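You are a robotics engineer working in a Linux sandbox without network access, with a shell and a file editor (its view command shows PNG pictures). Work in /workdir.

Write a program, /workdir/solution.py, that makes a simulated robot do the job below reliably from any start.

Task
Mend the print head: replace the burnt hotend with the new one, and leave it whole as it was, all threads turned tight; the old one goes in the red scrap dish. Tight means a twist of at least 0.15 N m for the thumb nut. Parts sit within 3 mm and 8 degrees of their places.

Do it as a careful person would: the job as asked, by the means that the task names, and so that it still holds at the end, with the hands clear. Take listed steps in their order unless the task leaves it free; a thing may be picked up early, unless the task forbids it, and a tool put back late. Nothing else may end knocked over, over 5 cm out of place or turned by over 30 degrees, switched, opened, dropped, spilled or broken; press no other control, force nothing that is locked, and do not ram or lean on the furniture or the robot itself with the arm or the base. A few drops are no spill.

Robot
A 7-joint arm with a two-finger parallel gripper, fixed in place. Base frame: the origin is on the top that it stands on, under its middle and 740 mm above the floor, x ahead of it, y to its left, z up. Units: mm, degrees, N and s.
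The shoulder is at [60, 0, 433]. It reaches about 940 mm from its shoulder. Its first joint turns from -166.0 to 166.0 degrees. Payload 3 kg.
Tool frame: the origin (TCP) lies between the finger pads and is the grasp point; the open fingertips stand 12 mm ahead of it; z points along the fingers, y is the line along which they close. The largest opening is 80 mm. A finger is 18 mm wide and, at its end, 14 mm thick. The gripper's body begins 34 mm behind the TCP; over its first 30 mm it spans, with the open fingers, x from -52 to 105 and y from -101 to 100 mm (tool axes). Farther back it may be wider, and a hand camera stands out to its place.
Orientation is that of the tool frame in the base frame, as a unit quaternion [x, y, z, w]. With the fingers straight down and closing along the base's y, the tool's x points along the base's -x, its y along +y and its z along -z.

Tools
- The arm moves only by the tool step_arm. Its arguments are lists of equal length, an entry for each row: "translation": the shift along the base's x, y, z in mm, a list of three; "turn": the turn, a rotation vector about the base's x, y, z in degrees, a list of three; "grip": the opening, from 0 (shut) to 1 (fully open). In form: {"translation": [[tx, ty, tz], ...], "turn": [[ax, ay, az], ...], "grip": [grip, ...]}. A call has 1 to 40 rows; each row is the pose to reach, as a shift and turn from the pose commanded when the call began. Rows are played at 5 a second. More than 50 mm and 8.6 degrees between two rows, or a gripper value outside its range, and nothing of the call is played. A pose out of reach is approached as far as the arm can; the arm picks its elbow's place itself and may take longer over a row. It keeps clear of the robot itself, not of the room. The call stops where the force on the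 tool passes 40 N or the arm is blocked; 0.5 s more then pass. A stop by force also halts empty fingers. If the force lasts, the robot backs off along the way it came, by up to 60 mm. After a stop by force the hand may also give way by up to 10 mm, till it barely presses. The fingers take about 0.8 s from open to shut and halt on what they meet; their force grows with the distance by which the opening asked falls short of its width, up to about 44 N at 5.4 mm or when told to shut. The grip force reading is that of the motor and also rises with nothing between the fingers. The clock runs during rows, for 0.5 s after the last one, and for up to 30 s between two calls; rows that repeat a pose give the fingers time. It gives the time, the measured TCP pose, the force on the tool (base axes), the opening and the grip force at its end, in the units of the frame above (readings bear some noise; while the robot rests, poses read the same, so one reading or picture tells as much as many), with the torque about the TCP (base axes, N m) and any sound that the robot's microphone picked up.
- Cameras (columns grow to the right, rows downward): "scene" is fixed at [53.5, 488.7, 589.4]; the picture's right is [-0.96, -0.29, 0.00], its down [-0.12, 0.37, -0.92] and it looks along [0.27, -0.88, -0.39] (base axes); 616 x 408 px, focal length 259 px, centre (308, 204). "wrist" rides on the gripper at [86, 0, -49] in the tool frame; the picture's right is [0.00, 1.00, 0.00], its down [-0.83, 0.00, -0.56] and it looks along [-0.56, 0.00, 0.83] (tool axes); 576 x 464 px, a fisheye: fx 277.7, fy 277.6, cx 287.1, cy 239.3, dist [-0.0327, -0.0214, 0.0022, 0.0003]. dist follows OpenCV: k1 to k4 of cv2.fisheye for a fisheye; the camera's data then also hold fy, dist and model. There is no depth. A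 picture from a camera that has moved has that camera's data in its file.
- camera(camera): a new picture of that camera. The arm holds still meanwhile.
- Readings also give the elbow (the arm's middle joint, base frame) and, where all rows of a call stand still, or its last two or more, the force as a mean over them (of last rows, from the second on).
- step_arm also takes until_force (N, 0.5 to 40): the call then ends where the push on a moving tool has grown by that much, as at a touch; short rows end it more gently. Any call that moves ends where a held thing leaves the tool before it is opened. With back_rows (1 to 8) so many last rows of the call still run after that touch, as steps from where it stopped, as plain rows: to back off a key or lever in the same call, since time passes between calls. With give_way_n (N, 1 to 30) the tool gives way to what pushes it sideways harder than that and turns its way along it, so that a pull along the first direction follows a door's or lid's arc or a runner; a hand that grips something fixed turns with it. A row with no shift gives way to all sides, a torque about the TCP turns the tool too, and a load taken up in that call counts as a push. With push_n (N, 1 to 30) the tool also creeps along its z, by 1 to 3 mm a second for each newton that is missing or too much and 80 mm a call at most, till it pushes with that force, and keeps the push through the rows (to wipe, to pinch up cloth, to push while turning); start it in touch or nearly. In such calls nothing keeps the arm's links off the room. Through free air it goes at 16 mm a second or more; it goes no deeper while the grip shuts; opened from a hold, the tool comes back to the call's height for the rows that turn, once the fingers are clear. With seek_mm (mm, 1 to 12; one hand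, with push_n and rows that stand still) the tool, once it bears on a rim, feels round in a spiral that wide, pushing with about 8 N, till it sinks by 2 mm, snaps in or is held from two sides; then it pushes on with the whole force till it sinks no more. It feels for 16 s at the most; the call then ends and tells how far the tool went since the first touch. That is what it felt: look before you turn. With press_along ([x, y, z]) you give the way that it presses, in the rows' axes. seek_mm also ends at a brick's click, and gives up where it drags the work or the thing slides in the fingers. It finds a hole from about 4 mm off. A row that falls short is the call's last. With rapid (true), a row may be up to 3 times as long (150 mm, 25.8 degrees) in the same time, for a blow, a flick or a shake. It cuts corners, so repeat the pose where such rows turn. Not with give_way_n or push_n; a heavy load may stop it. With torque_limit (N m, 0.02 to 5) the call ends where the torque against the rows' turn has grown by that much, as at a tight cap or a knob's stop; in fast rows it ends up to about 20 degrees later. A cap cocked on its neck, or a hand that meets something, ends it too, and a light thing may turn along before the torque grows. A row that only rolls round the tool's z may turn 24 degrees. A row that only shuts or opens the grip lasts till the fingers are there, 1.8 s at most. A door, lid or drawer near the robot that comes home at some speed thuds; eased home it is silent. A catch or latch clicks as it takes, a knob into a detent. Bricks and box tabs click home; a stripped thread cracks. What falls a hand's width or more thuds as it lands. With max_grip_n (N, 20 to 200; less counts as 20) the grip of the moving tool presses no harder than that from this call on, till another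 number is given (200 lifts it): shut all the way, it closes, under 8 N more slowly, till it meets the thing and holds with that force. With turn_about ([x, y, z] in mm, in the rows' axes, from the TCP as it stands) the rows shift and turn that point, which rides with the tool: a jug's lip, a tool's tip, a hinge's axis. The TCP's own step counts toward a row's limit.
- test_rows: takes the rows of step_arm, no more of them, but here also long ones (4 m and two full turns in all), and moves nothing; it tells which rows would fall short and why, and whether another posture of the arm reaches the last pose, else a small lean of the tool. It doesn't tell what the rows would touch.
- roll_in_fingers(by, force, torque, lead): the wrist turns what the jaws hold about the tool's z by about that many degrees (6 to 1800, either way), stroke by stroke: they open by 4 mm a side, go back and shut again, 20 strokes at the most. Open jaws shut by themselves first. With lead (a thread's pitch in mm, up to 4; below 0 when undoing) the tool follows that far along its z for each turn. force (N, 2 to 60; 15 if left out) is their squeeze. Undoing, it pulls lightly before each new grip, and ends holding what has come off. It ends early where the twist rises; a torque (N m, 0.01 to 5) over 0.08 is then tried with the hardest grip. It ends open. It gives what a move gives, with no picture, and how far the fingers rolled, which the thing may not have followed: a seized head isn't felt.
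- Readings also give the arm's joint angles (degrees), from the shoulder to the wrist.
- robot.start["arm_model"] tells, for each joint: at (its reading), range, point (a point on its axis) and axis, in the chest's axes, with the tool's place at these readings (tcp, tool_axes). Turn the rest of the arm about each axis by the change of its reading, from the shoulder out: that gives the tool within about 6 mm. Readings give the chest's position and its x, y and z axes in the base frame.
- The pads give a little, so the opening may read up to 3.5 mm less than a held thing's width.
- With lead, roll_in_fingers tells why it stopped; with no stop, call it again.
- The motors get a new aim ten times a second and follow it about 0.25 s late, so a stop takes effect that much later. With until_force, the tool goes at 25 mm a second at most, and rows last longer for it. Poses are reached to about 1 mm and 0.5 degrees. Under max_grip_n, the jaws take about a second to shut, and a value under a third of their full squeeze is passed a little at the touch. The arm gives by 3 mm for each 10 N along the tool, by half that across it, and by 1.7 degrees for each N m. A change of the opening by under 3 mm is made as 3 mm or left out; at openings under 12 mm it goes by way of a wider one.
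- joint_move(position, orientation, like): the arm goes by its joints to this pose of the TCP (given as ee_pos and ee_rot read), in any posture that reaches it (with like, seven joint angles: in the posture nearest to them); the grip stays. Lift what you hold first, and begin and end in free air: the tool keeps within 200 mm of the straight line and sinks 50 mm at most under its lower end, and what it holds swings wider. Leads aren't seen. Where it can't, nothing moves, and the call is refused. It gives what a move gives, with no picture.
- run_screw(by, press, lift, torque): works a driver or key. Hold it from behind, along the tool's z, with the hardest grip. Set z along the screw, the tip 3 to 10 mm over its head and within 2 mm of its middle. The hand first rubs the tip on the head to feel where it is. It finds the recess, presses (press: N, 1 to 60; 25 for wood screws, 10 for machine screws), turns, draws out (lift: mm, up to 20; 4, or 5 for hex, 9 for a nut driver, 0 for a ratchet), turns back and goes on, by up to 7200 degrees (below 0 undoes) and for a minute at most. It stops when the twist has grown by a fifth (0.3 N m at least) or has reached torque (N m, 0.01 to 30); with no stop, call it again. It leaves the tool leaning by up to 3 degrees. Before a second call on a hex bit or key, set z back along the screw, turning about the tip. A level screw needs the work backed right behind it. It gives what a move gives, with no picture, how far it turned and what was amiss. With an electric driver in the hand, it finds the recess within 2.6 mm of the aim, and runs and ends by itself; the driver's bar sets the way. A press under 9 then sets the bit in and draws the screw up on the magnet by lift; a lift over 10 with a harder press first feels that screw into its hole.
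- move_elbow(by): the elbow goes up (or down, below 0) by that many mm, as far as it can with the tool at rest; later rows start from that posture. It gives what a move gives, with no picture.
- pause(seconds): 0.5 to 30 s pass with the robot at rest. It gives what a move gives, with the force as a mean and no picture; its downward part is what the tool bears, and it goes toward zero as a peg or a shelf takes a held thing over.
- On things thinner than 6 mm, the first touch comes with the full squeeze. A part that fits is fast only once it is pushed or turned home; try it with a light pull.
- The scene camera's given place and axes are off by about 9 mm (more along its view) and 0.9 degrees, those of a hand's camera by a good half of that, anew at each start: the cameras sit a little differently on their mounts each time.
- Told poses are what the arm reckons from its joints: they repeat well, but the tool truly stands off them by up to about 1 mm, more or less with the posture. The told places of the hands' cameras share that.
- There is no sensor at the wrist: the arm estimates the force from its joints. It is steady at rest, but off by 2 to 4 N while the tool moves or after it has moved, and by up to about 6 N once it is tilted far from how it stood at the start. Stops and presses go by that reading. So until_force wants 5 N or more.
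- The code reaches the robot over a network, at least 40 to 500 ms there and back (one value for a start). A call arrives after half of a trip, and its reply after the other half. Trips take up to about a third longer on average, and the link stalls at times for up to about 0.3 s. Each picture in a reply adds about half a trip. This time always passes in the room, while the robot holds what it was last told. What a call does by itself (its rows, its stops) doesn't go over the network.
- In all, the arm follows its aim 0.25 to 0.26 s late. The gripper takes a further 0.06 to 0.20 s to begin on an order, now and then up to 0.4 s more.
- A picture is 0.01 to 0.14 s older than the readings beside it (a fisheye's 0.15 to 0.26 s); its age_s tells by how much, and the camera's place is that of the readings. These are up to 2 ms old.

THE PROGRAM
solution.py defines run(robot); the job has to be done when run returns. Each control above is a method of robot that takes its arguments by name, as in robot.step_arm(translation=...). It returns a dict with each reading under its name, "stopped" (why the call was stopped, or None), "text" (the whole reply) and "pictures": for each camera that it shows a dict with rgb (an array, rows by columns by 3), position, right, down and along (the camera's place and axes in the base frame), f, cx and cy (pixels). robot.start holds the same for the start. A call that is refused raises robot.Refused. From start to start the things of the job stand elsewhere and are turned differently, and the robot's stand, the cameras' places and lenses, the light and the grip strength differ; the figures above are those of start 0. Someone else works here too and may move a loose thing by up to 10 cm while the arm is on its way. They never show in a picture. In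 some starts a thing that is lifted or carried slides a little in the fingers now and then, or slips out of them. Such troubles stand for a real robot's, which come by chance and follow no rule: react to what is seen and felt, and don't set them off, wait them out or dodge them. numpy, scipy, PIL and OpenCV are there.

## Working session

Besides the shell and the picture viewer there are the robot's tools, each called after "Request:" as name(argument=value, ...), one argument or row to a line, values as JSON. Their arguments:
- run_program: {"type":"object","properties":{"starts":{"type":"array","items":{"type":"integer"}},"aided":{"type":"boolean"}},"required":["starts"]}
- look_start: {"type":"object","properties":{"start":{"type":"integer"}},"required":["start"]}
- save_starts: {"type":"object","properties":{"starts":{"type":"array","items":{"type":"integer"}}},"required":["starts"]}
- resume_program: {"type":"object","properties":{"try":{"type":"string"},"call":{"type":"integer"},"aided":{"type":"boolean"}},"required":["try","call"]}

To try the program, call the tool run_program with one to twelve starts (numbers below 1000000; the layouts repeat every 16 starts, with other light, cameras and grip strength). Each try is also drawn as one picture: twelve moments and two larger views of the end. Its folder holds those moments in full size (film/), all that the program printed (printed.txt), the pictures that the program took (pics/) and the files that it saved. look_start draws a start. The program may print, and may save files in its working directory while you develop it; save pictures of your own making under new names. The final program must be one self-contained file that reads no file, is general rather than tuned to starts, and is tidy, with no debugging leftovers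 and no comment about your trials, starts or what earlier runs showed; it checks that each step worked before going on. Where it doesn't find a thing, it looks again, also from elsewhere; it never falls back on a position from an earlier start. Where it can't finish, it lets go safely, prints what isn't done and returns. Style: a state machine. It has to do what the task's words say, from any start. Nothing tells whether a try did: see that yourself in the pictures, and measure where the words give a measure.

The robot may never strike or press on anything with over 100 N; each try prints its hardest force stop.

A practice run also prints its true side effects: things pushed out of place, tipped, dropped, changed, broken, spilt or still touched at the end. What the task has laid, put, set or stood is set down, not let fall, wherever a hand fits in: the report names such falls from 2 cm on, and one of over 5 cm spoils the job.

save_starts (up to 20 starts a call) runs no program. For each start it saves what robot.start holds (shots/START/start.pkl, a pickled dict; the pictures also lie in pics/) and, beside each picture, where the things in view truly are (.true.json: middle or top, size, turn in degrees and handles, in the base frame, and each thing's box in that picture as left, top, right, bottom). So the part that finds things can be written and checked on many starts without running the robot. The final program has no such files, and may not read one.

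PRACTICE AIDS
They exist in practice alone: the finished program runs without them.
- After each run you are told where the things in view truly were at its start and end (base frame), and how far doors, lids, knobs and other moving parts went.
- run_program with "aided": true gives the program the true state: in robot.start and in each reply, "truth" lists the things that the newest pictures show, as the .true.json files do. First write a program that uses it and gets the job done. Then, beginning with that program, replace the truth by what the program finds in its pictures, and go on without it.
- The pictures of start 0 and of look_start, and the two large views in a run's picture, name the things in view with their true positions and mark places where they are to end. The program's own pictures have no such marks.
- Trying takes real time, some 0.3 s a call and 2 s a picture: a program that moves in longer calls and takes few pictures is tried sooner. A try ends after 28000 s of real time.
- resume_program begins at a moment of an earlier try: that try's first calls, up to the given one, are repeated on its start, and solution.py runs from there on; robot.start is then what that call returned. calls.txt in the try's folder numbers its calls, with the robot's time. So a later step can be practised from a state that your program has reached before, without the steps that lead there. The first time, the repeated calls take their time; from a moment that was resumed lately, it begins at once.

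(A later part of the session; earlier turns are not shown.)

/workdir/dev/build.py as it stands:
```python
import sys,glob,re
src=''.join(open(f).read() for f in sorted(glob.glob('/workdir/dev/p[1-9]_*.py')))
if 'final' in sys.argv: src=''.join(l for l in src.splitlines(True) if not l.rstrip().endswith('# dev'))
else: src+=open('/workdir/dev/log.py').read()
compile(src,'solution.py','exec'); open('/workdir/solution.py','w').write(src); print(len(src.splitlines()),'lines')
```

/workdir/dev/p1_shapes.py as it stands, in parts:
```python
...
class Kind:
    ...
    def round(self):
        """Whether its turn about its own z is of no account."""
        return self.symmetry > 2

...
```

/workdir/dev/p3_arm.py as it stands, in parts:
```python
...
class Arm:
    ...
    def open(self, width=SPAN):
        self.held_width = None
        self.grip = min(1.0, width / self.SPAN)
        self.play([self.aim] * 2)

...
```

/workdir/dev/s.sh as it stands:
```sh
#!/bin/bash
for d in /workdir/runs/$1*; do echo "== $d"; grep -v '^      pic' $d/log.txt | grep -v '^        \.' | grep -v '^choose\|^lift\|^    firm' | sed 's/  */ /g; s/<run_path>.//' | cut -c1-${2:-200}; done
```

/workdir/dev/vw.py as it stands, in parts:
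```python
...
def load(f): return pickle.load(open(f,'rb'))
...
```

View /workdir/view/a.png

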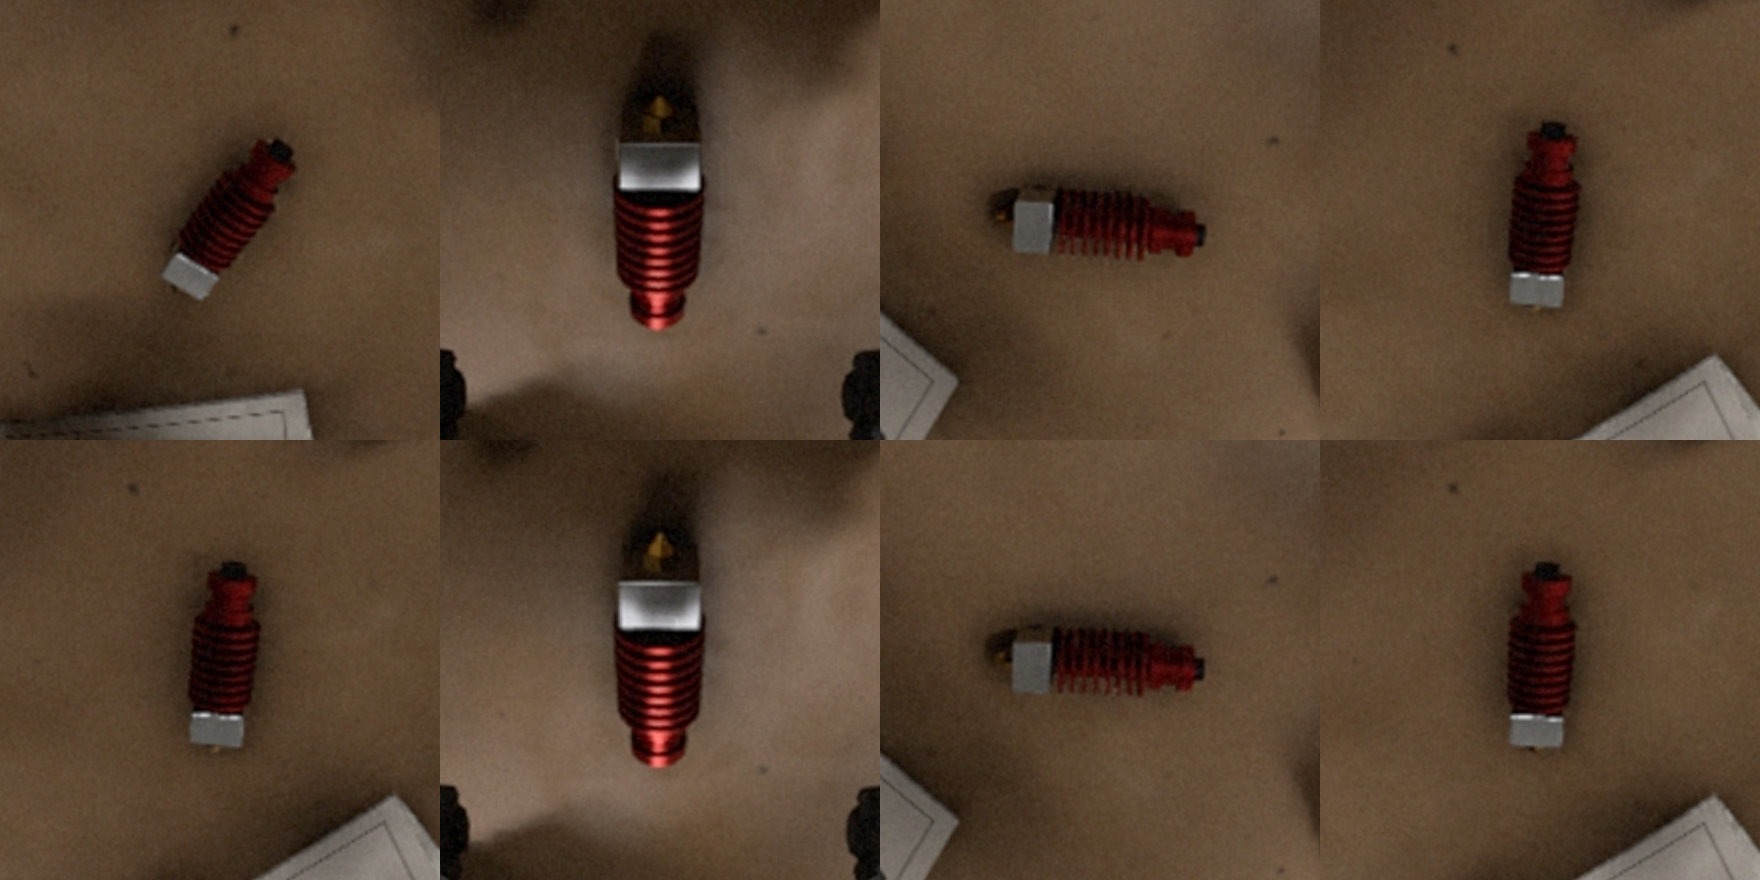

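```bash
cd /workdir/dev && grep -n -B9 -A12 "fallen short" ../runs/042_start130/log.txt | cut -c1-220 | head -50; python build.py
```

```text
327-      pic 29 call 175
328-    firm [ -8.34  -0.23  15.91  -0.34 116.02  -0.13] 0.29 0.45 moved [-0.97  1.84 -0.4   0.39  4.98 -0.07] 0.54 0.88
329-    held new hotend [-0.97  1.84 -0.4   0.39  4.98 -0.07] vs usual [ -0.53  -3.4   -1.35 -31.56  32.47  85.45] 0.54 0.88 
330-    sight scrap dish [212.79 -84.31  -0.01   0.    -0.    22.66] 0.53 0.93 
331-    reviewed scrap dish 0.17 TABLE
332-    sight fan duct [-100.56 -119.98   -0.25    0.01    0.      0.17] 0.59 0.78 
333-    reviewed fan duct 0.1 TABLE
334-        . 176 618.8 [-103.7 -201.8  107.1] yaw 30 J3 -14.8 J7 6.3 F [ 1.2 -0.3  1.3] w 67.1 
335-        . 177 620.6 [-103.2 -202.4   81.4] yaw 30 J3 17.0 J7 -28.6 F [ 0.1 -0.3  2.1] w 67.1 
336:TROUBLE <run_path>.Trouble: the arm has fallen short
337-recover new hotend call 177 t 620.6
338-        . 178 622.8 [-109.  -205.5   99.6] yaw 30 J3 17.9 J7 -27.6 F [-0.5  0.1 -1.1] w 67.1 
339-        . 179 624.0 [-109.1 -205.4  105.9] yaw 30 J3 18.3 J7 -27.1 F [-0.6 -0.3 -0.7] w 67.1 
340-park new hotend call 179 t 624.0
341-        . 180 627.6 [  24.4 -239.6   77. ] yaw 0 J3 -6.2 J7 -5.4 F [ 0.  -0.8 -0.2] w 67.1 
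342-      pic 30 call 181
343-    firm [ 0.33 -0.45  0.11 -0.14  0.04 -0.04] 0.64 0.82 moved [ 0.32 -0.46  0.12 -0.19  0.54 -0.12] 0.64 0.82
344-    held new hotend [ 0.33 -0.45  0.11 -0.14  0.04 -0.04] vs usual [ -0.07  -3.09  -1.48 -31.71  32.39  85.45] 0.64 0.82 
345-    sight fan duct [-101.22 -122.68   -0.01    0.     -0.      7.14] 0.96 0.65 
346-    reviewed fan duct 0.06 TABLE
347-        . 182 631.8 [  -4.3 -241.   106.8] yaw 0 J3 4.1 J7 -7.5 F [ 1.6 -1.7  0.4] w 67.1 
348-        . 183 635.3 [  -4.4 -241.4   41.2] yaw 0 J3 5.0 J7 -6.7 F [ 0.2 -0.4  1.3] w 67.1 
2139 lines
```

Request:
run_program(
  starts=[127,136,137,138,139,140,141,142,143,144,145,146],
  aided=true,
)

```text
start 127: the program ran to its end; ended at 932 s after 315 calls; force stops 0; side effects: none; picture: runs/043_start127/film.png
truly, at the start (base frame, mm): new hotend middle [120.0, 507.0, 11.0], turned -162.0 degrees; hotend clamp middle [270.0, 579.0, 67.0], turned 45.0 degrees; thumb nut middle [284.0, 593.0, 78.0], turned 45.0 degrees; fan duct middle [290.0, 558.0, 55.0], turned 45.0 degrees; burnt hotend middle [287.0, 562.0, 50.0], turned 45.0 degrees; red scrap dish inside top [487.0, 704.0, 4.0], turned 27.0 degrees; leaflet middle [71.0, 691.0, 133.0], turned 46.0 degrees
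truly, at the end (base frame, mm): new hotend middle [287.0, 562.0, 50.0], turned 45.0 degrees; hotend clamp middle [270.0, 579.0, 67.0], turned 45.0 degrees; thumb nut middle [284.0, 593.0, 78.0], turned 161.0 degrees; fan duct middle [290.0, 558.0, 55.0], turned 45.0 degrees; burnt hotend middle [475.0, 686.0, 15.0], turned -14.0 degrees; red scrap dish inside top [487.0, 704.0, 4.0], turned 27.0 degrees; red scrap dish middle [487.0, 704.0, 14.0], turned 27.0 degrees; leaflet middle [71.0, 691.0, 133.0], turned 46.0 degrees; stepper motor middle [652.0, 734.0, 31.0], turned 35.0 degrees
new hotend, insert: it has to be taken anew
Done: the head is whole with the new hotend, and the burnt one is in the dish.

start 136: the program ran to its end; ended at 869 s after 302 calls; force stops 0; side effects: none; picture: runs/043_start136/film.png
truly, at the start (base frame, mm): new hotend middle [485.0, 101.0, 11.0], turned -13.0 degrees; hotend clamp middle [600.0, 218.0, 67.0], turned 0.0 degrees; thumb nut middle [620.0, 218.0, 78.0], turned 0.0 degrees; fan duct middle [600.0, 189.0, 55.0], turned 0.0 degrees; burnt hotend middle [600.0, 194.0, 50.0], turned 0.0 degrees; red scrap dish inside top [826.0, 132.0, 4.0], turned 27.0 degrees
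truly, at the end (base frame, mm): new hotend middle [600.0, 194.0, 50.0], turned 0.0 degrees; hotend clamp middle [600.0, 218.0, 67.0], turned 0.0 degrees; thumb nut middle [620.0, 218.0, 78.0], turned 159.0 degrees; fan duct middle [600.0, 189.0, 55.0], turned 0.0 degrees; burnt hotend middle [821.0, 131.0, 15.0], turned -30.0 degrees; red scrap dish inside top [826.0, 132.0, 4.0], turned 27.0 degrees; red scrap dish middle [826.0, 132.0, 14.0], turned 27.0 degrees; leaflet middle [512.0, 406.0, 133.0], turned -6.0 degrees; stepper motor middle [980.0, 57.0, 31.0], turned -10.0 degrees
Done: the head is whole with the new hotend, and the burnt one is in the dish.

start 137: the program ran to its end; ended at 859 s after 319 calls; force stops 0; side effects: none; picture: runs/043_start137/film.png
truly, at the start (base frame, mm): new hotend middle [223.0, 346.0, 11.0], turned 100.0 degrees; hotend clamp middle [450.0, 318.0, 67.0], turned 0.0 degrees; thumb nut middle [470.0, 318.0, 78.0], turned 0.0 degrees; fan duct middle [450.0, 289.0, 55.0], turned 0.0 degrees; burnt hotend middle [450.0, 294.0, 50.0], turned 0.0 degrees; red scrap dish inside top [701.0, 201.0, 4.0], turned -29.0 degrees; leaflet middle [477.0, 593.0, 133.0], turned 3.0 degrees
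truly, at the end (base frame, mm): new hotend middle [450.0, 294.0, 50.0], turned 0.0 degrees; hotend clamp middle [450.0, 319.0, 67.0], turned -180.0 degrees; thumb nut middle [470.0, 318.0, 78.0], turned -67.0 degrees; fan duct middle [450.0, 289.0, 55.0], turned 0.0 degrees; burnt hotend middle [700.0, 204.0, 15.0], turned -15.0 degrees; red scrap dish inside top [702.0, 201.0, 4.0], turned -29.0 degrees; red scrap dish middle [702.0, 201.0, 14.0], turned -29.0 degrees; leaflet middle [477.0, 593.0, 133.0], turned 3.0 degrees; stepper motor middle [830.0, 157.0, 31.0], turned -10.0 degrees
clamp, insert: it has to be taken anew
Done: the head is whole with the new hotend, and the burnt one is in the dish.

start 138: the program ran to its end; ended at 50 s after 38 calls; force stops 0; side effects: none; picture: runs/043_start138/film.png
truly, at the start (base frame, mm): new hotend middle [59.0, 417.0, 11.0], turned 114.0 degrees; hotend clamp middle [128.0, 508.0, 67.0], turned 45.0 degrees; thumb nut middle [143.0, 522.0, 78.0], turned 45.0 degrees; fan duct middle [149.0, 487.0, 55.0], turned 45.0 degrees; red scrap dish inside top [267.0, 583.0, 4.0], turned 59.0 degrees; leaflet middle [-54.0, 608.0, 133.0], turned 48.0 degrees; filament spool middle [-510.0, 312.0, 32.0], turned 45.0 degrees
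truly, at the end (base frame, mm): new hotend middle [59.0, 417.0, 11.0], turned 114.0 degrees; hotend clamp middle [128.0, 508.0, 67.0], turned 45.0 degrees; thumb nut middle [143.0, 522.0, 78.0], turned 45.0 degrees; fan duct middle [149.0, 487.0, 55.0], turned 45.0 degrees; burnt hotend middle [145.0, 491.0, 50.0], turned 45.0 degrees; red scrap dish inside top [267.0, 583.0, 4.0], turned 59.0 degrees; leaflet middle [-54.0, 608.0, 133.0], turned 48.0 degrees
print head, find_head: the arm has fallen short
print head, find_head: the arm has fallen short
print head, find_head: the arm has fallen short
print head, find_head: the arm has fallen short
print head, find_head: the arm has fallen short
print head, find_head: the arm has fallen short
print head, find_head: the arm has fallen short
print head, find_head: the arm has fallen short
print head, find_head: the arm has fallen short
print head, find_head: the arm has fallen short
print head, find_head: the arm has fallen short
print head, find_head: the arm has fallen short
Not done: the burnt hotend is on its seat.
Not done: the new hotend is on the table.

start 139: the program ran to its end; ended at 878 s after 284 calls; force stops 0; side effects: none; picture: runs/043_start139/film.png
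truly, at the start (base frame, mm): new hotend middle [48.0, 363.0, 11.0], turned 24.0 degrees; hotend clamp middle [128.0, 578.0, 67.0], turned 45.0 degrees; thumb nut middle [143.0, 593.0, 78.0], turned 45.0 degrees; fan duct middle [149.0, 558.0, 55.0], turned 45.0 degrees; burnt hotend middle [145.0, 562.0, 50.0], turned 45.0 degrees; red scrap dish inside top [343.0, 750.0, 4.0], turned 74.0 degrees; leaflet middle [-59.0, 682.0, 133.0], turned 51.0 degrees
truly, at the end (base frame, mm): new hotend middle [145.0, 562.0, 50.0], turned 45.0 degrees; hotend clamp middle [128.0, 579.0, 67.0], turned 45.0 degrees; thumb nut middle [143.0, 593.0, 78.0], turned 27.0 degrees; fan duct middle [149.0, 558.0, 55.0], turned 45.0 degrees; burnt hotend middle [335.0, 730.0, 15.0], turned 16.0 degrees; red scrap dish inside top [343.0, 750.0, 4.0], turned 74.0 degrees; leaflet middle [-59.0, 682.0, 133.0], turned 51.0 degrees; red scrap dish middle [343.0, 750.0, 14.0], turned 74.0 degrees; stepper motor middle [511.0, 733.0, 31.0], turned 35.0 degrees
Done: the head is whole with the new hotend, and the burnt one is in the dish.

start 140: the program ran to its end; ended at 887 s after 294 calls; force stops 0; side effects: none; picture: runs/043_start140/film.png
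truly, at the start (base frame, mm): new hotend middle [78.0, 435.0, 11.0], turned 170.0 degrees; hotend clamp middle [164.0, 543.0, 67.0], turned 45.0 degrees; thumb nut middle [178.0, 557.0, 78.0], turned 45.0 degrees; fan duct middle [184.0, 523.0, 55.0], turned 45.0 degrees; burnt hotend middle [181.0, 526.0, 50.0], turned 45.0 degrees; red scrap dish inside top [274.0, 789.0, 4.0], turned 55.0 degrees
truly, at the end (base frame, mm): new hotend middle [181.0, 527.0, 50.0], turned 45.0 degrees; hotend clamp middle [164.0, 543.0, 67.0], turned 45.0 degrees; thumb nut middle [178.0, 557.0, 78.0], turned -152.0 degrees; fan duct middle [184.0, 523.0, 55.0], turned 45.0 degrees; burnt hotend middle [260.0, 773.0, 15.0], turned 0.0 degrees; red scrap dish inside top [274.0, 789.0, 4.0], turned 55.0 degrees; leaflet middle [-92.0, 624.0, 133.0], turned 36.0 degrees; red scrap dish middle [274.0, 789.0, 14.0], turned 55.0 degrees; stepper motor middle [546.0, 698.0, 31.0], turned 35.0 degrees
Done: the head is whole with the new hotend, and the burnt one is in the dish.

start 141: the program ran to its end; ended at 839 s after 318 calls; force stops 0; side effects: none; picture: runs/043_start141/film.png
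truly, at the start (base frame, mm): new hotend middle [148.0, 611.0, 11.0], turned -123.0 degrees; hotend clamp middle [235.0, 614.0, 67.0], turned 45.0 degrees; thumb nut middle [249.0, 628.0, 78.0], turned 45.0 degrees; fan duct middle [255.0, 593.0, 55.0], turned 45.0 degrees; burnt hotend middle [251.0, 597.0, 50.0], turned 45.0 degrees; red scrap dish inside top [330.0, 750.0, 4.0], turned 74.0 degrees
truly, at the end (base frame, mm): new hotend middle [252.0, 597.0, 50.0], turned 45.0 degrees; hotend clamp middle [235.0, 614.0, 67.0], turned 45.0 degrees; thumb nut middle [249.0, 628.0, 78.0], turned 156.0 degrees; fan duct middle [255.0, 593.0, 55.0], turned 45.0 degrees; burnt hotend middle [324.0, 733.0, 15.0], turned 15.0 degrees; red scrap dish inside top [330.0, 750.0, 4.0], turned 74.0 degrees; red scrap dish middle [330.0, 750.0, 14.0], turned 74.0 degrees; leaflet middle [100.0, 818.0, 133.0], turned 41.0 degrees; stepper motor middle [617.0, 769.0, 31.0], turned 35.0 degrees
new hotend, insert: it has to be taken anew
Done: the head is whole with the new hotend, and the burnt one is in the dish.

start 142: the program ran to its end; ended at 789 s after 298 calls; force stops 0; side effects: none; picture: runs/043_start142/film.png
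truly, at the start (base frame, mm): new hotend middle [241.0, 370.0, 11.0], turned -80.0 degrees; hotend clamp middle [450.0, 268.0, 67.0], turned 0.0 degrees; thumb nut middle [470.0, 268.0, 78.0], turned 0.0 degrees; fan duct middle [450.0, 239.0, 55.0], turned 0.0 degrees; burnt hotend middle [450.0, 244.0, 50.0], turned 0.0 degrees; red scrap dish inside top [617.0, 251.0, 4.0], turned -17.0 degrees; red scrap dish middle [617.0, 251.0, 14.0], turned -17.0 degrees; stepper motor middle [830.0, 107.0, 31.0], turned -10.0 degrees
truly, at the end (base frame, mm): new hotend middle [450.0, 244.0, 50.0], turned 0.0 degrees; hotend clamp middle [451.0, 268.0, 67.0], turned 0.0 degrees; thumb nut middle [470.0, 268.0, 78.0], turned 162.0 degrees; fan duct middle [450.0, 239.0, 55.0], turned 0.0 degrees; burnt hotend middle [615.0, 253.0, 15.0], turned -15.0 degrees; red scrap dish inside top [617.0, 252.0, 4.0], turned -17.0 degrees; red scrap dish middle [617.0, 252.0, 14.0], turned -17.0 degrees; leaflet middle [514.0, 559.0, 133.0], turned 7.0 degrees; stepper motor middle [830.0, 107.0, 31.0], turned -10.0 degrees
Done: the head is whole with the new hotend, and the burnt one is in the dish.

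start 143: the program ran to its end; ended at 838 s after 324 calls; force stops 0; side effects: none; picture: runs/043_start143/film.png
truly, at the start (base frame, mm): new hotend middle [120.0, 507.0, 11.0], turned -162.0 degrees; hotend clamp middle [270.0, 579.0, 67.0], turned 45.0 degrees; thumb nut middle [284.0, 593.0, 78.0], turned 45.0 degrees; fan duct middle [290.0, 558.0, 55.0], turned 45.0 degrees; burnt hotend middle [287.0, 562.0, 50.0], turned 45.0 degrees; red scrap dish inside top [487.0, 704.0, 4.0], turned 27.0 degrees; leaflet middle [71.0, 691.0, 133.0], turned 46.0 degrees
truly, at the end (base frame, mm): new hotend middle [287.0, 561.0, 50.0], turned 45.0 degrees; hotend clamp middle [270.0, 579.0, 67.0], turned 45.0 degrees; thumb nut middle [284.0, 593.0, 78.0], turned 158.0 degrees; fan duct middle [290.0, 558.0, 55.0], turned 45.0 degrees; burnt hotend middle [477.0, 682.0, 15.0], turned -16.0 degrees; red scrap dish inside top [487.0, 704.0, 4.0], turned 27.0 degrees; red scrap dish middle [487.0, 704.0, 14.0], turned 27.0 degrees; leaflet middle [71.0, 691.0, 133.0], turned 46.0 degrees; stepper motor middle [652.0, 734.0, 31.0], turned 35.0 degrees
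new hotend, insert: it has to be taken anew
Done: the head is whole with the new hotend, and the burnt one is in the dish.

start 144: the program ran to its end; ended at 907 s after 299 calls; force stops 0; side effects: none; picture: runs/043_start144/film.png
truly, at the start (base frame, mm): new hotend middle [698.0, 244.0, 11.0], turned 87.0 degrees; hotend clamp middle [600.0, 218.0, 67.0], turned 0.0 degrees; thumb nut middle [620.0, 218.0, 78.0], turned 0.0 degrees; fan duct middle [600.0, 189.0, 55.0], turned 0.0 degrees; burnt hotend middle [600.0, 194.0, 50.0], turned 0.0 degrees; red scrap dish inside top [892.0, 181.0, 4.0], turned 27.0 degrees
truly, at the end (base frame, mm): new hotend middle [600.0, 194.0, 50.0], turned 0.0 degrees; hotend clamp middle [601.0, 218.0, 67.0], turned 0.0 degrees; thumb nut middle [620.0, 218.0, 78.0], turned 160.0 degrees; fan duct middle [600.0, 189.0, 55.0], turned 0.0 degrees; burnt hotend middle [866.0, 173.0, 15.0], turned -75.0 degrees; red scrap dish inside top [892.0, 181.0, 4.0], turned 27.0 degrees; red scrap dish middle [892.0, 181.0, 14.0], turned 27.0 degrees; stepper motor middle [980.0, 57.0, 31.0], turned -10.0 degrees; leaflet middle [679.0, 521.0, 133.0], turned -4.0 degrees
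Done: the head is whole with the new hotend, and the burnt one is in the dish.

start 145: the program ran to its end; ended at 921 s after 284 calls; force stops 0; side effects: none; picture: runs/043_start145/film.png
truly, at the start (base frame, mm): new hotend middle [17.0, 559.0, 11.0], turned -78.0 degrees; hotend clamp middle [164.0, 543.0, 67.0], turned 45.0 degrees; thumb nut middle [178.0, 557.0, 78.0], turned 45.0 degrees; fan duct middle [184.0, 523.0, 55.0], turned 45.0 degrees; burnt hotend middle [181.0, 526.0, 50.0], turned 45.0 degrees; red scrap dish inside top [327.0, 551.0, 4.0], turned 60.0 degrees; filament spool middle [-475.0, 347.0, 32.0], turned 45.0 degrees
truly, at the end (base frame, mm): new hotend middle [181.0, 527.0, 50.0], turned 45.0 degrees; hotend clamp middle [164.0, 544.0, 67.0], turned 45.0 degrees; thumb nut middle [178.0, 557.0, 78.0], turned -168.0 degrees; fan duct middle [184.0, 523.0, 55.0], turned 45.0 degrees; burnt hotend middle [326.0, 553.0, 15.0], turned 30.0 degrees; red scrap dish inside top [328.0, 552.0, 4.0], turned 60.0 degrees; red scrap dish middle [328.0, 552.0, 14.0], turned 60.0 degrees; stepper motor middle [546.0, 698.0, 31.0], turned 35.0 degrees; leaflet middle [29.0, 830.0, 133.0], turned 46.0 degrees
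Done: the head is whole with the new hotend, and the burnt one is in the dish.

start 146: the program ran to its end; ended at 790 s after 288 calls; force stops 0; side effects: none; picture: runs/043_start146/film.png
truly, at the start (base frame, mm): new hotend middle [276.0, 326.0, 11.0], turned 145.0 degrees; hotend clamp middle [550.0, 318.0, 67.0], turned 0.0 degrees; thumb nut middle [570.0, 318.0, 78.0], turned 0.0 degrees; fan duct middle [550.0, 289.0, 55.0], turned 0.0 degrees; burnt hotend middle [550.0, 294.0, 50.0], turned 0.0 degrees; red scrap dish inside top [765.0, 210.0, 4.0], turned 22.0 degrees; red scrap dish middle [765.0, 210.0, 14.0], turned 22.0 degrees
truly, at the end (base frame, mm): new hotend middle [550.0, 294.0, 50.0], turned 0.0 degrees; hotend clamp middle [550.0, 319.0, 67.0], turned 0.0 degrees; thumb nut middle [570.0, 318.0, 78.0], turned 117.0 degrees; fan duct middle [550.0, 289.0, 55.0], turned 0.0 degrees; burnt hotend middle [762.0, 212.0, 15.0], turned -15.0 degrees; red scrap dish inside top [765.0, 210.0, 4.0], turned 22.0 degrees; red scrap dish middle [765.0, 210.0, 14.0], turned 22.0 degrees; leaflet middle [433.0, 548.0, 133.0], turned 11.0 degrees; stepper motor middle [930.0, 157.0, 31.0], turned -10.0 degrees
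Done: the head is whole with the new hotend, and the burnt one is in the dish.
```

```bash
cd /workdir/dev; head -24 ../runs/043_start138/log.txt | cut -c1-250; echo ......; ./s.sh 043_start137 190 | grep -v 'reviewed\|0.0 0.0 UNSURE' | grep -v 'sight [fstn]' | grep -A40 'pick_up clamp' | head -60; ./s.sh 043_start137 190 | grep -A4 'park clamp' | head -12
```

```text
        . 0 0.0 [-240.4  506.4  309.9] yaw 0 J3 102.5 J7 87.3 F [ 0.   0.  -0.1] w 80.0 
find_head  call 0 t 0.0
        . 1 1.1 [-239.5  506.5  340. ] yaw 0 J3 97.3 J7 86.9 F [-0.6 -0.8 -2. ] w 80.0 
        . 2 2.4 [-239.6  506.4  339.9] yaw 0 J3 97.4 J7 86.9 F [-0.4 -1.  -2. ] w 80.0 
        . 3 5.3 [-62.8 438.6 340.5] yaw 22 J3 74.2 J7 32.7 F [ 0.1  0.9 -0.4] w 80.0 
TROUBLE <run_path>.Trouble: the arm has fallen short
recover  call 3 t 5.3
find_head  call 3 t 5.3
        . 4 6.6 [-63.  438.9 340.3] yaw 22 J3 74.3 J7 33.0 F [ 0.   0.5 -0.3] w 80.0 
        . 5 7.9 [-62.9 438.9 340.3] yaw 22 J3 74.3 J7 33.0 F [-0.1  0.6 -0.3] w 80.0 
        . 6 9.0 [-62.9 438.9 340.3] yaw 22 J3 74.3 J7 33.0 F [ 0.   0.5 -0.4] w 80.0 
TROUBLE <run_path>.Trouble: the arm has fallen short
recover  call 6 t 9.0
find_head  call 6 t 9.0
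        . 7 10.3 [-62.9 438.9 340.3] yaw 22 J3 74.3 J7 33.0 F [ 0.   0.5 -0.3] w 80.0 
        . 8 11.6 [-62.9 438.9 340.3] yaw 22 J3 74.3 J7 33.0 F [ 0.   0.4 -0.3] w 80.0 
        . 9 12.7 [-62.9 438.9 340.3] yaw 22 J3 74.3 J7 33.0 F [ 0.   0.5 -0.3] w 80.0 
TROUBLE <run_path>.Trouble: the arm has fallen short
recover  call 9 t 12.7
find_head  call 9 t 12.7
        . 10 14.1 [-62.9 438.9 340.3] yaw 22 J3 74.3 J7 33.0 F [-0.1  0.7 -0.2] w 80.0 
        . 11 15.4 [-62.9 438.9 340.3] yaw 22 J3 74.3 J7 33.0 F [ 0.1  0.5 -0.3] w 80.0 
        . 12 16.6 [-62.9 438.9 340.3] yaw 22 J3 74.3 J7 33.0 F [ 0.   0.6 -0.2] w 80.0 
TROUBLE <run_path>.Trouble: the arm has fallen short
......
pick_up clamp call 128 t 400.5
 sight clamp [ 0.78 -279.51 -0.25 0. 0. 0.15] 0.82 0.89 
 sight clamp [ 75.29 -320.23 -0.36 0. 0. -1.54] 0.61 0.86 
 sight clamp [ 75.38 -320.67 -0.69 0.01 0. -1.55] 0.75 0.9 
 gripped clamp [-0. -0. -0.1 -0. -0. 0. ] 54.9 [0.3 0.5 1.6]
insert clamp call 144 t 438.1
TROUBLE Trouble: it has to be taken anew
recover clamp call 144 t 438.1
park clamp call 146 t 441.2
 held clamp [-0.22 0.32 -0.23 -0.14 0.01 -0.27] vs usual [ 0.33 0.25 2.09 -0.1 -0.01 -90.22] 0.78 0.95 
 down [ 0.41 -279.62 -1.02 -0.15 -0.14 -14.91]
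pick_up clamp call 154 t 458.6
 sight clamp [ 0.48 -279.25 -0.33 0.01 -0.01 165.56] 0.75 0.91 
 sight clamp [ 0.59 -279.57 -0.58 0.01 -0. 165.48] 0.76 0.91 
 gripped clamp [-0. -0. 0.1 -0. -0. 0. ] 15.0 [ 0.1 -1. 2.3]
insert clamp call 166 t 485.9
 held clamp [ 0.38 0.3 -0.37 0. 0.12 -0.12] vs usual [ 0.47 -0.06 -0.34 0.14 -0.08 0.03] 0.72 0.95 
 tried [-0.05 0.2 -0.51 0.05] -> [-0.02 0.07 10.46 0.17] [0.4 0.8 1.6]
 tried [-0.01 0.15 -0.51 0.05] -> [0.18 0.17 2.06 0.17] [0.5 0.5 1.3]
 seated clamp [ 1.04 0.3 -0.54 -0.08 0.03 0.17] from goal [ 1.1 0.11 -0.03 -0.15 0.16 0.12] [0. 0.5 0.5]
verify clamp call 178 t 507.1
 checked clamp [ 0.35 0.8 -0.37 0.37 -0.02 0.19] 0.74 0.87 
pick_up thumb nut call 187 t 521.6
 gripped thumb nut [-0.1 -0. -0.1 0. 0. 0. ] 23.1 [0.9 0.2 1.5]
insert thumb nut call 199 t 548.5
 held thumb nut [-0.36 0.06 -0.31 0.36 0.02 0.03] vs usual [-0.06 0.21 -0.28 0.32 -0.08 -0.03] 0.6 0.91 
 tried [ 0.02 0.18 -0.37 -0.02] -> [ 0.21 -0.34 4.32 -0.18] [-0.4 0.3 1.5]
 pull 0.1 [ 2. 1.2 -6.3]
 seated thumb nut [ 0.25 -0.03 4.22 0.4 -0.09 -119.89] from goal [ 0.22 -0.2 4.59 0.33 -0.3 -119.86] [-0.6 -0.9 1.6]
tighten thumb nut call 210 t 567.7
verify thumb nut call 234 t 763.1
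 checked thumb nut [-0.24 0.04 0.48 0.5 -0.43 25.34] 0.69 0.9 
pick_up fan duct call 243 t 775.8
 gripped fan duct [ 0.13 0.07 -0. 0.09 -0.07 0.41] 40.9 [0. 0.4 1.9]
insert fan duct call 255 t 800.0
 held fan duct [ 0.14 -0.61 -0.11 0.11 0.01 -0.1 ] vs usual [ 0.17 -1.17 0.3 0.19 0.1 0.26] 0.55 0.72 
 tried [-0.08 -0.27 -0.47 0.19] -> [0.43 0. 0.8 0.27] [-0.8 -1.1 4.7]
 press -1.1 0.17 [-7. -5.6 21.4]
 pull 0.0 [ 0.8 -2.8 -3.1]
 press -1.2 0.07 [-6. -8.8 21. ]
 seated fan duct [ 0.36 -0.56 -0.4 0.35 -0.22 0.27] from goal [ 0.44 -0.29 0.07 0.1 -0.12 0.08] [-1.7 -2.4 4.7]
verify fan duct call 268 t 823.4
 checked fan duct [ 0.02 0.01 -0.42 -0.01 -0.1 -0.4 ] 0.59 0.76 
inspect call 277 t 835.9
 checked clamp [ 0.39 0.65 -0.09 0.07 -0.06 0.4 ] 0.72 0.87 
 checked thumb nut [-0.06 0.04 0.18 0.33 -0.35 20.63] 0.66 0.91 
 checked fan duct [ 0.08 -0.03 -0.08 -0.08 0.06 -0.34] 0.64 0.77 
park clamp call 70 t 279.9
 held clamp [ 0.14 -0.03 -0.54 0.03 -0.12 0.05] vs usual [ 0.14 -0.03 -0.54 0.03 -0.12 0.05] 0.7 0.94 
 down [ 0.43 -279.67 -0.85 0.15 -0.23 0.09]
take_off burnt hotend call 77 t 295.6
 gripped burnt hotend [ 0.18 0.28 0.09 0.16 0. -0.15] 20.6 [-1.3 -0.5 2. ]
--
park clamp call 146 t 441.2
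 held clamp [-0.22 0.32 -0.23 -0.14 0.01 -0.27] vs usual [ 0.33 0.25 2.09 -0.1 -0.01 -90.22] 0.78 0.95 
 down [ 0.41 -279.62 -1.02 -0.15 -0.14 -14.91]
pick_up clamp call 154 t 458.6
 sight fan duct [ -0.27 -159.39 -0.05 0. -0. 165.26] 0.75 0.61 
```

View /workdir/runs/043_start138/film.png

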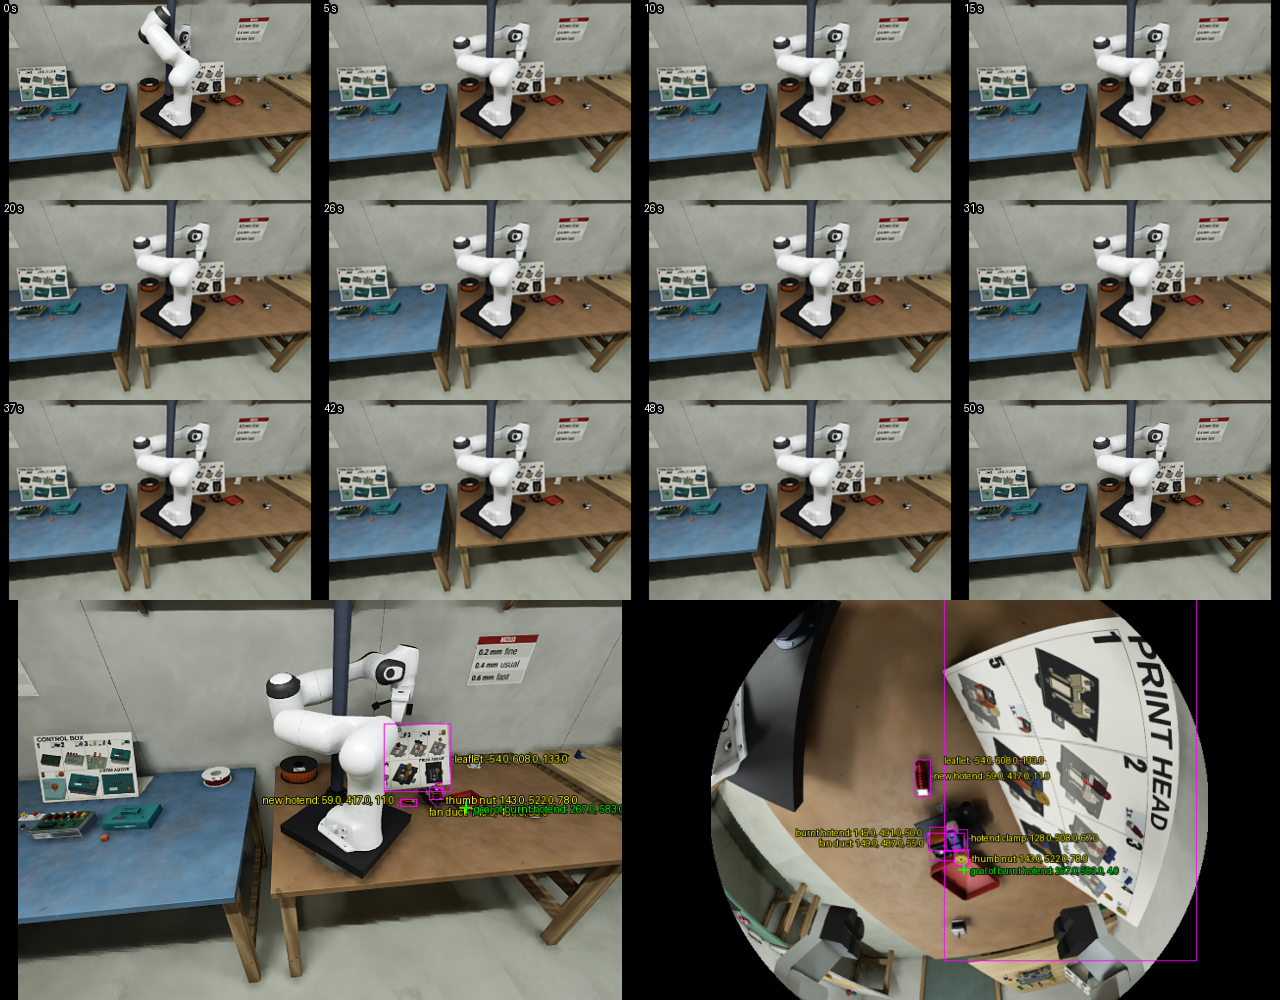

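```bash
cd /workdir/dev && for d in ../runs/04[0-3]_*; do echo -n "$(basename $d) "; head -1 $d/log.txt | cut -c16-100; done; ls ../shots | tr '\n' ' '
```

```text
040_start101  [243.  432.4 338.7] yaw 0 J3 2.9 J7 66.8 F [-0.1  0.1  0.1] w 80.1 
040_start107  [431.7 357.  346.6] yaw 0 J3 1.5 J7 43.8 F [-0.1  0.   0. ] w 80.0 
040_start108  [236.  451.6 325.5] yaw 0 J3 1.0 J7 68.6 F [ 0.   0.  -0.1] w 79.9 
040_start110  [461.3 173.1 362.4] yaw 0 J3 1.9 J7 22.9 F [0. 0. 0.] w 80.1 
040_start111  [107.3 438.6 301.5] yaw 0 J3 6.7 J7 83.1 F [0.  0.  0.1] w 79.9 
040_start7  [ 72.4 386.8 364.4] yaw 0 J3 15.8 J7 81.8 F [ 0.  -0.1  0.1] w 79.9 
040_start96  [433.5 -60.8 334.1] yaw 0 J3 -0.4 J7 -9.1 F [0.  0.1 0. ] w 79.9 
040_start97  [-132.2  528.8  318.2] yaw 0 J3 -18.4 J7 106.6 F [ 0.3 -0.2 -0.5] w 80.1 
040_start98  [496.2 257.4 297.3] yaw 0 J3 0.0 J7 30.5 F [-0.1 -0.2 -0.1] w 80.0 
040_start99  [-181.4  425.7  296.4] yaw 0 J3 90.9 J7 -198.7 F [ 0.   0.  -0.2] w 79.9 
041_start112  [ 454.  -172.7  333.3] yaw 0 J3 -38.1 J7 -14.1 F [0.  0.1 0. ] w 79.9 
041_start113  [  4.2 503.  376.4] yaw 0 J3 23.4 J7 94.8 F [0. 0. 0.] w 79.9 
041_start114  [203.7 499.8 301.2] yaw 0 J3 1.7 J7 74.3 F [ 0.  -0.1  0. ] w 80.1 
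041_start115  [428.8 263.4 359.3] yaw 0 J3 3.7 J7 34.8 F [0. 0. 0.] w 80.0 
041_start116  [192.8 416.2 358.1] yaw 0 J3 1.8 J7 71.8 F [ 0.   0.  -0.1] w 80.1 
041_start117  [169.5 366.3 376.7] yaw 0 J3 1.9 J7 72.5 F [ 0.1  0.2 -0.3] w 80.0 
041_start118  [302.4 411.3 288.6] yaw 0 J3 1.6 J7 59.6 F [ 0.  -0.1  0. ] w 80.0 
041_start119  [376.5 259.7 371.6] yaw 0 J3 2.6 J7 38.4 F [-0.1 -0.1 -0.1] w 80.0 
041_start120  [345.6 340.5 296.5] yaw 0 J3 3.4 J7 49.6 F [0. 0. 0.] w 80.0 
041_start121  [185.9 360.8 274.7] yaw 0 J3 0.9 J7 70.6 F [0. 0. 0.] w 80.0 
041_start122  [ 81.7 481.8 336.6] yaw 0 J3 12.4 J7 86.7 F [-0.1  0.2 -0.2] w 79.9 
041_start123  [222.9 503.4 354.4] yaw 0 J3 1.4 J7 72.1 F [0.  0.1 0. ] w 80.0 
042_start124  [386.  392.6 335.3] yaw 0 J3 1.3 J7 50.3 F [ 0.   0.  -0.1] w 80.1 
042_start125  [326.3 322.6 349.4] yaw 0 J3 1.9 J7 49.9 F [0. 0. 0.] w 80.1 
042_start126  [483.8 -39.2 300.7] yaw 0 J3 -15.1 J7 -2.6 F [0.  0.2 0. ] w 80.0 
042_start127  [ 44.7 437.  275.9] yaw 0 J3 21.2 J7 90.3 F [0. 0. 0.] w 80.0 
042_start128  [472.1 112.1 345.4] yaw 0 J3 2.1 J7 14.8 F [0. 0. 0.] w 80.0 
042_start129  [ 25.8 394.9 302.9] yaw 0 J3 36.0 J7 83.7 F [-0.1  0.1  0. ] w 80.0 
042_start130  [462.8 -16.4 374.3] yaw 0 J3 -1.2 J7 -1.9 F [0.1 0.  0. ] w 80.0 
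042_start131  [220.7 499.6 304.3] yaw 0 J3 0.9 J7 72.3 F [-0.1 -0.1  0. ] w 80.0 
042_start132  [268.6 414.8 335. ] yaw 0 J3 3.1 J7 62.9 F [-0.1 -0.1  0. ] w 80.0 
042_start133  [248.9 451.5 268. ] yaw 0 J3 0.3 J7 67.3 F [0.1 0.  0. ] w 80.1 
042_start134  [167.9 405.2 294.5] yaw 0 J3 2.3 J7 74.6 F [0.2 0.  0. ] w 80.0 
042_start135  [ 39.9 442.5 295.3] yaw 0 J3 30.1 J7 89.0 F [0. 0. 0.] w 79.9 
043_start127  [ 44.7 437.  275.9] yaw 0 J3 21.2 J7 90.3 F [0. 0. 0.] w 80.0 
043_start136  [ 471.7 -204.3  304. ] yaw 0 J3 -0.3 J7 -26.3 F [0. 0. 0.] w 80.0 
043_start137  [429.  359.8 337.4] yaw 0 J3 0.5 J7 44.3 F [-0.1  0.   0.1] w 80.1 
043_start138  [-240.4  506.4  309.9] yaw 0 J3 102.5 J7 87.3 F [ 0.   0.  -0.1] w 80.0 
043_start139  [-145.8  348.1  298.2] yaw 0 J3 100.4 J7 -193.2 F [ 0.1  0.  -0.1] w 80.0 
043_start140  [463.3 314.7 299.6] yaw 0 J3 0.6 J7 38.1 F [-0.2  0.   0.1] w 80.0 
043_start141  [273.1 371.1 296. ] yaw 0 J3 1.6 J7 59.8 F [ 0.   0.  -0.1] w 80.0 
043_start142  [544.4  91.9 349. ] yaw 0 J3 1.9 J7 10.6 F [0.  0.1 0. ] w 80.1 
043_start143  [ 29.8 471.3 361.7] yaw 0 J3 40.6 J7 87.2 F [-0.1  0.   0. ] w 80.0 
043_start144  [536.9  65.9 314.9] yaw 0 J3 0.9 J7 7.8 F [0. 0. 0.] w 80.2 
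043_start145  [-195.9  493.3  342.5] yaw 0 J3 -10.6 J7 116.1 F [ 0.   0.  -0.1] w 80.1 
043_start146  [548.3  52.9 358.2] yaw 0 J3 2.3 J7 6.1 F [ 0.  -0.1  0. ] w 80.0 
0 1 10 11 12 13 14 15 16 17 18 19 2 20 21 22 23 24 25 26 27 28 29 3 30 31 39 4 5 6 7 8 9 
```

Request:
save_starts(
  starts=[138,147,148,149,150,151,152,153,154,155,156,157,158,159,160,161,162,163,164,165],
)

```text
shots/138: start.pkl, pics/000_scene.true.json, pics/000_wrist.true.json
shots/147: start.pkl, pics/000_scene.true.json, pics/000_wrist.true.json
shots/148: start.pkl, pics/000_scene.true.json, pics/000_wrist.true.json
shots/149: start.pkl, pics/000_scene.true.json, pics/000_wrist.true.json
shots/150: start.pkl, pics/000_scene.true.json, pics/000_wrist.true.json
shots/151: start.pkl, pics/000_scene.true.json, pics/000_wrist.true.json
shots/152: start.pkl, pics/000_scene.true.json, pics/000_wrist.true.json
shots/153: start.pkl, pics/000_scene.true.json, pics/000_wrist.true.json
shots/154: start.pkl, pics/000_scene.true.json, pics/000_wrist.true.json
shots/155: start.pkl, pics/000_scene.true.json, pics/000_wrist.true.json
shots/156: start.pkl, pics/000_scene.true.json, pics/000_wrist.true.json
shots/157: start.pkl, pics/000_scene.true.json, pics/000_wrist.true.json
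shots/158: start.pkl, pics/000_scene.true.json, pics/000_wrist.true.json
shots/159: start.pkl, pics/000_scene.true.json, pics/000_wrist.true.json
shots/160: start.pkl, pics/000_scene.true.json, pics/000_wrist.true.json
shots/161: start.pkl, pics/000_scene.true.json, pics/000_wrist.true.json
shots/162: start.pkl, pics/000_scene.true.json, pics/000_wrist.true.json
shots/163: start.pkl, pics/000_scene.true.json, pics/000_wrist.true.json
shots/164: start.pkl, pics/000_scene.true.json, pics/000_wrist.true.json
shots/165: start.pkl, pics/000_scene.true.json, pics/000_wrist.true.json
```

```bash
cd /workdir/dev && cat > t9.py <<'EOF'
import pickle,glob,numpy as np
np.set_printoptions(precision=0,suppress=True,linewidth=200)
rows=[]
for f in glob.glob('/workdir/shots/*/start.pkl'):
    s=pickle.load(open(f,'rb')); p=np.array(s['ee_pos']); c=np.array(s['chest position']); sh=c+np.array(s['arm_model']['point'][1])
    rows.append((np.degrees(np.arctan2(*(p-sh)[1::-1])),int(f.split('/')[-2]),p,np.array(s['joint angles']),np.array(s['elbow']),s['pictures']['scene']['position'],np.percentile(s['pictures']['wrist']['rgb'],70)))
for r in sorted(rows,key=lambda r:r[0]):
    if r[0]>75 or r[0]<-10 or r[-1]<20: print(round(r[0]),r[1],r[1]%16,*r[2:5],np.array(r[5]),r[6])
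s=pickle.load(open('/workdir/shots/138/start.pkl','rb')); m=s['arm_model']
for k in m: print(k,np.round(np.array(m[k],float),2).tolist() if not isinstance(m[k],(str,dict)) else m[k])
print(s['text'][:1500])
EOF
python t9.py; head -12 ../runs/043_start139/log.txt | cut -c1-200; grep -h -A7 "^find_head" ../runs/040_start99/log.txt | cut -c1-200
```

```text
-30 0 0 [ 456. -225.  273.] [-30.  -0.   0. 146.   0.  35. -30.] [131. -40. 749.] [ 54. 489. 589.] 131.0
-25 152 8 [ 412. -166.  358.] [ -6. -23. -19. 153. -10.  49. -18.] [  5. -21. 754.] [  59. -642.  592.] 132.0
-21 16 0 [ 461. -151.  323.] [ 20. -14. -41. 148. -14.  43. -11.] [ 62. -57. 755.] [ 54. 490. 587.] 115.0
75 149 5 [178. 451. 314.] [ 73.  -4.   2. 142.   0.  42.  75.] [ 75.  60. 754.] [ 55. 649. 583.] 112.0
76 30 14 [174. 454. 292.] [ 75.  -1.   1. 143.   0.  38.  76.] [ 79.  76. 750.] [ 222. -639.  749.] 143.0
76 31 15 [156. 384. 319.] [ 75. -16.   1. 155.   0.  41.  76.] [ 56.  -8. 760.] [ 406. -640.  590.] 146.0
77 1 1 [163. 452. 275.] [ 76.   1.   1. 144.   0.  35.  77.] [ 79.  85. 748.] [393. 505. 585.] 137.0
78 163 3 [159. 469. 335.] [ 76.  -4.   2. 139.   0.  45.  78.] [ 72.  59. 754.] [393. 499. 584.] 129.0
88 19 3 [ 74. 374. 353.] [ 74. -25.  15. 156.   8.  49.  82.] [ 22. -53. 753.] [391. 500. 585.] 179.0
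88 7 7 [ 72. 387. 364.] [ 72. -24.  16. 153.   8.  50.  82.] [ 22. -46. 754.] [221. 646. 742.] 1.0
91 150 6 [ 50. 401. 353.] [ 68. -21.  24. 151.  11.  48.  83.] [ 13. -26. 755.] [397. 645. 743.] 115.0
96 20 4 [  2. 522. 352.] [ 98.   2.  -1. 129.   0.  49.  96.] [ 50.  91. 747.] [392. 647. 585.] 146.0
97 39 7 [  4. 452. 308.] [ 58.  -6.  39. 144.   6.  40.  93.] [ 32.  54. 754.] [215. 648. 583.] 131.0
100 13 13 [-23. 452. 368.] [ 54. -15.  46. 140.  14.  51.  90.] [ -3.  15. 753.] [395. 507. 745.] 111.0
105 3 3 [-79. 513. 315.] [124.   6. -19. 130.   3.  44. 103.] [ 19. 109. 738.] [392. 653. 585.] 130.0
108 157 13 [-74. 404. 374.] [ 81. -19.  27. 146.  11.  52. 100.] [ 17. -26. 756.] [215. 648. 743.] 160.0
113 27 11 [-138.  465.  373.] [ 59.  -5.  53. 131.   5.  52. 109.] [ 13.  51. 752.] [391. 500. 585.] 168.0
115 22 6 [-164.  482.  290.] [126.   9. -12. 130.   3.  41. 113.] [ -3. 113. 733.] [392. 500. 584.] 128.0
115 10 10 [-171.  489.  356.] [126.   4. -11. 125.   1.  51. 114.] [ 12.  92. 743.] [391. 651. 585.] 140.0
117 165 5 [-160.  424.  275.] [127.   3.  -9. 141.   1.  36. 117.] [ 13.  86. 745.] [392. 650. 744.] 115.0
118 161 1 [-198.  481.  364.] [126.   4.  -8. 124.   1.  52. 118.] [  8.  90. 743.] [218. 644. 743.] 153.0
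121 138 10 [-240.  506.  310.] [  8. -48. 102. 114.  53.  65.  87.] [-195.   46.  632.] [ 393. -642.  747.] 122.0
at [7.94, -47.74, 102.52, 113.89, 53.01, 65.08, 87.27]
range [[-164.0, 164.0], [-99.0, 99.0], [-164.0, 164.0], [6.0, 174.0], [-164.0, 164.0], [-33.0, 179.0], [-209.0, 119.0]]
point [[60.0, 0.0, 0.0], [60.0, 0.0, 0.0], [-171.6, -32.3, 212.5], [-194.7, 45.8, 199.3], [-243.4, 418.0, 83.8], [-243.4, 418.0, 83.8], [-239.7, 506.2, -23.0]]
axis [[0.0, 0.0, 1.0], [-0.14, 0.99, 0.0], [-0.73, -0.1, 0.67], [-0.62, -0.31, -0.72], [0.04, 0.91, -0.42], [-1.0, 0.05, 0.0], [-0.0, 0.0, -1.0]]
slides [0.0, 0.0, 0.0, 0.0, 0.0, 0.0, 0.0]
tcp [-240.1, 506.4, -123.0]
tool_axes [[-1.0, 0.0, 0.0], [0.0, 1.0, 0.0], [-0.0, 0.0, -1.0]]
clock: 0.0
ee_pos: [-240.4, 506.4, 309.9]
ee_rot: [0.0, 1.0, 0.002, -0.002]
ft_force: [0.0, 0.0, -0.1]
moment: [0.01, 0.01, 0.0]
width: 80.0
grip_force: 0.1
joint angles: [7.9, -47.7, 102.5, 113.9, 53.0, 65.1, 87.3]
elbow: [-195.1, 45.9, 632.1]
chest position: [-0.0, -0.0, 433.1]
chest axes: [[1.0, 0.0004, 0.0], [-0.0004, 1.0, 0.0], [0.0, 0.0, 1.0]]
        . 0 0.0 [-145.8  348.1  298.2] yaw 0 J3 100.4 J7 -193.2 F [ 0.1  0.  -0.1] w 80.0 
find_head  call 0 t 0.0
        . 1 1.4 [-145.3  348.2  340.2] yaw 0 J3 107.2 J7 -194.8 F [ 1.6 -0.3 -1.5] w 80.0 
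        . 2 2.7 [-145.3  348.2  340.1] yaw 0 J3 107.2 J7 -194.8 F [ 1.4 -0.3 -1.5] w 80.0 
        . 3 7.7 [ 60.5 333.6 339.7] yaw -158 J3 121.4 J7 -75.0 F [ 0.8 -0.5 -2. ] w 80.0 
        . 4 12.4 [246.1 320.7 339.5] yaw 60 J3 127.7 J7 26.4 F [-0.9 -0.4  2.4] w 80.0 
      pic 0 call 5
measure_head  call 5 t 12.4
        . 6 16.8 [ -0.2 -69.8 260.2] yaw -270 J3 64.9 J7 -36.7 F [ 0.5 -0.2 -1.1] w 80.0 
      pic 1 call 7
        . 8 19.5 [  0.1 -10.  179.9] yaw -270 J3 49.4 J7 -19.9 F [-1.9 -1.  -0.5] w 80.0 
      pic 2 call 9
find_head  call 0 t 0.0
        . 1 1.2 [-181.4  425.6  340.5] yaw 0 J3 97.2 J7 -200.4 F [-0.7 -2.3 -2.3] w 79.9 
        . 2 2.3 [-181.4  425.5  340.3] yaw 0 J3 97.1 J7 -200.4 F [-0.6 -2.3 -2.2] w 79.9 
        . 3 7.0 [ 43.1 370.  339.9] yaw -158 J3 119.8 J7 -75.8 F [-0.6 -1.5 -1.6] w 79.9 
        . 4 11.4 [245.1 320.3 340. ] yaw 60 J3 130.3 J7 25.0 F [-0.5 -1.  -0.8] w 79.9 
      pic 0 call 5
measure_head  call 5 t 11.4
        . 6 14.8 [ -0.3 -69.9 260. ] yaw -270 J3 132.7 J7 -85.4 F [-0.7 -2.9 -2.4] w 79.9 
```

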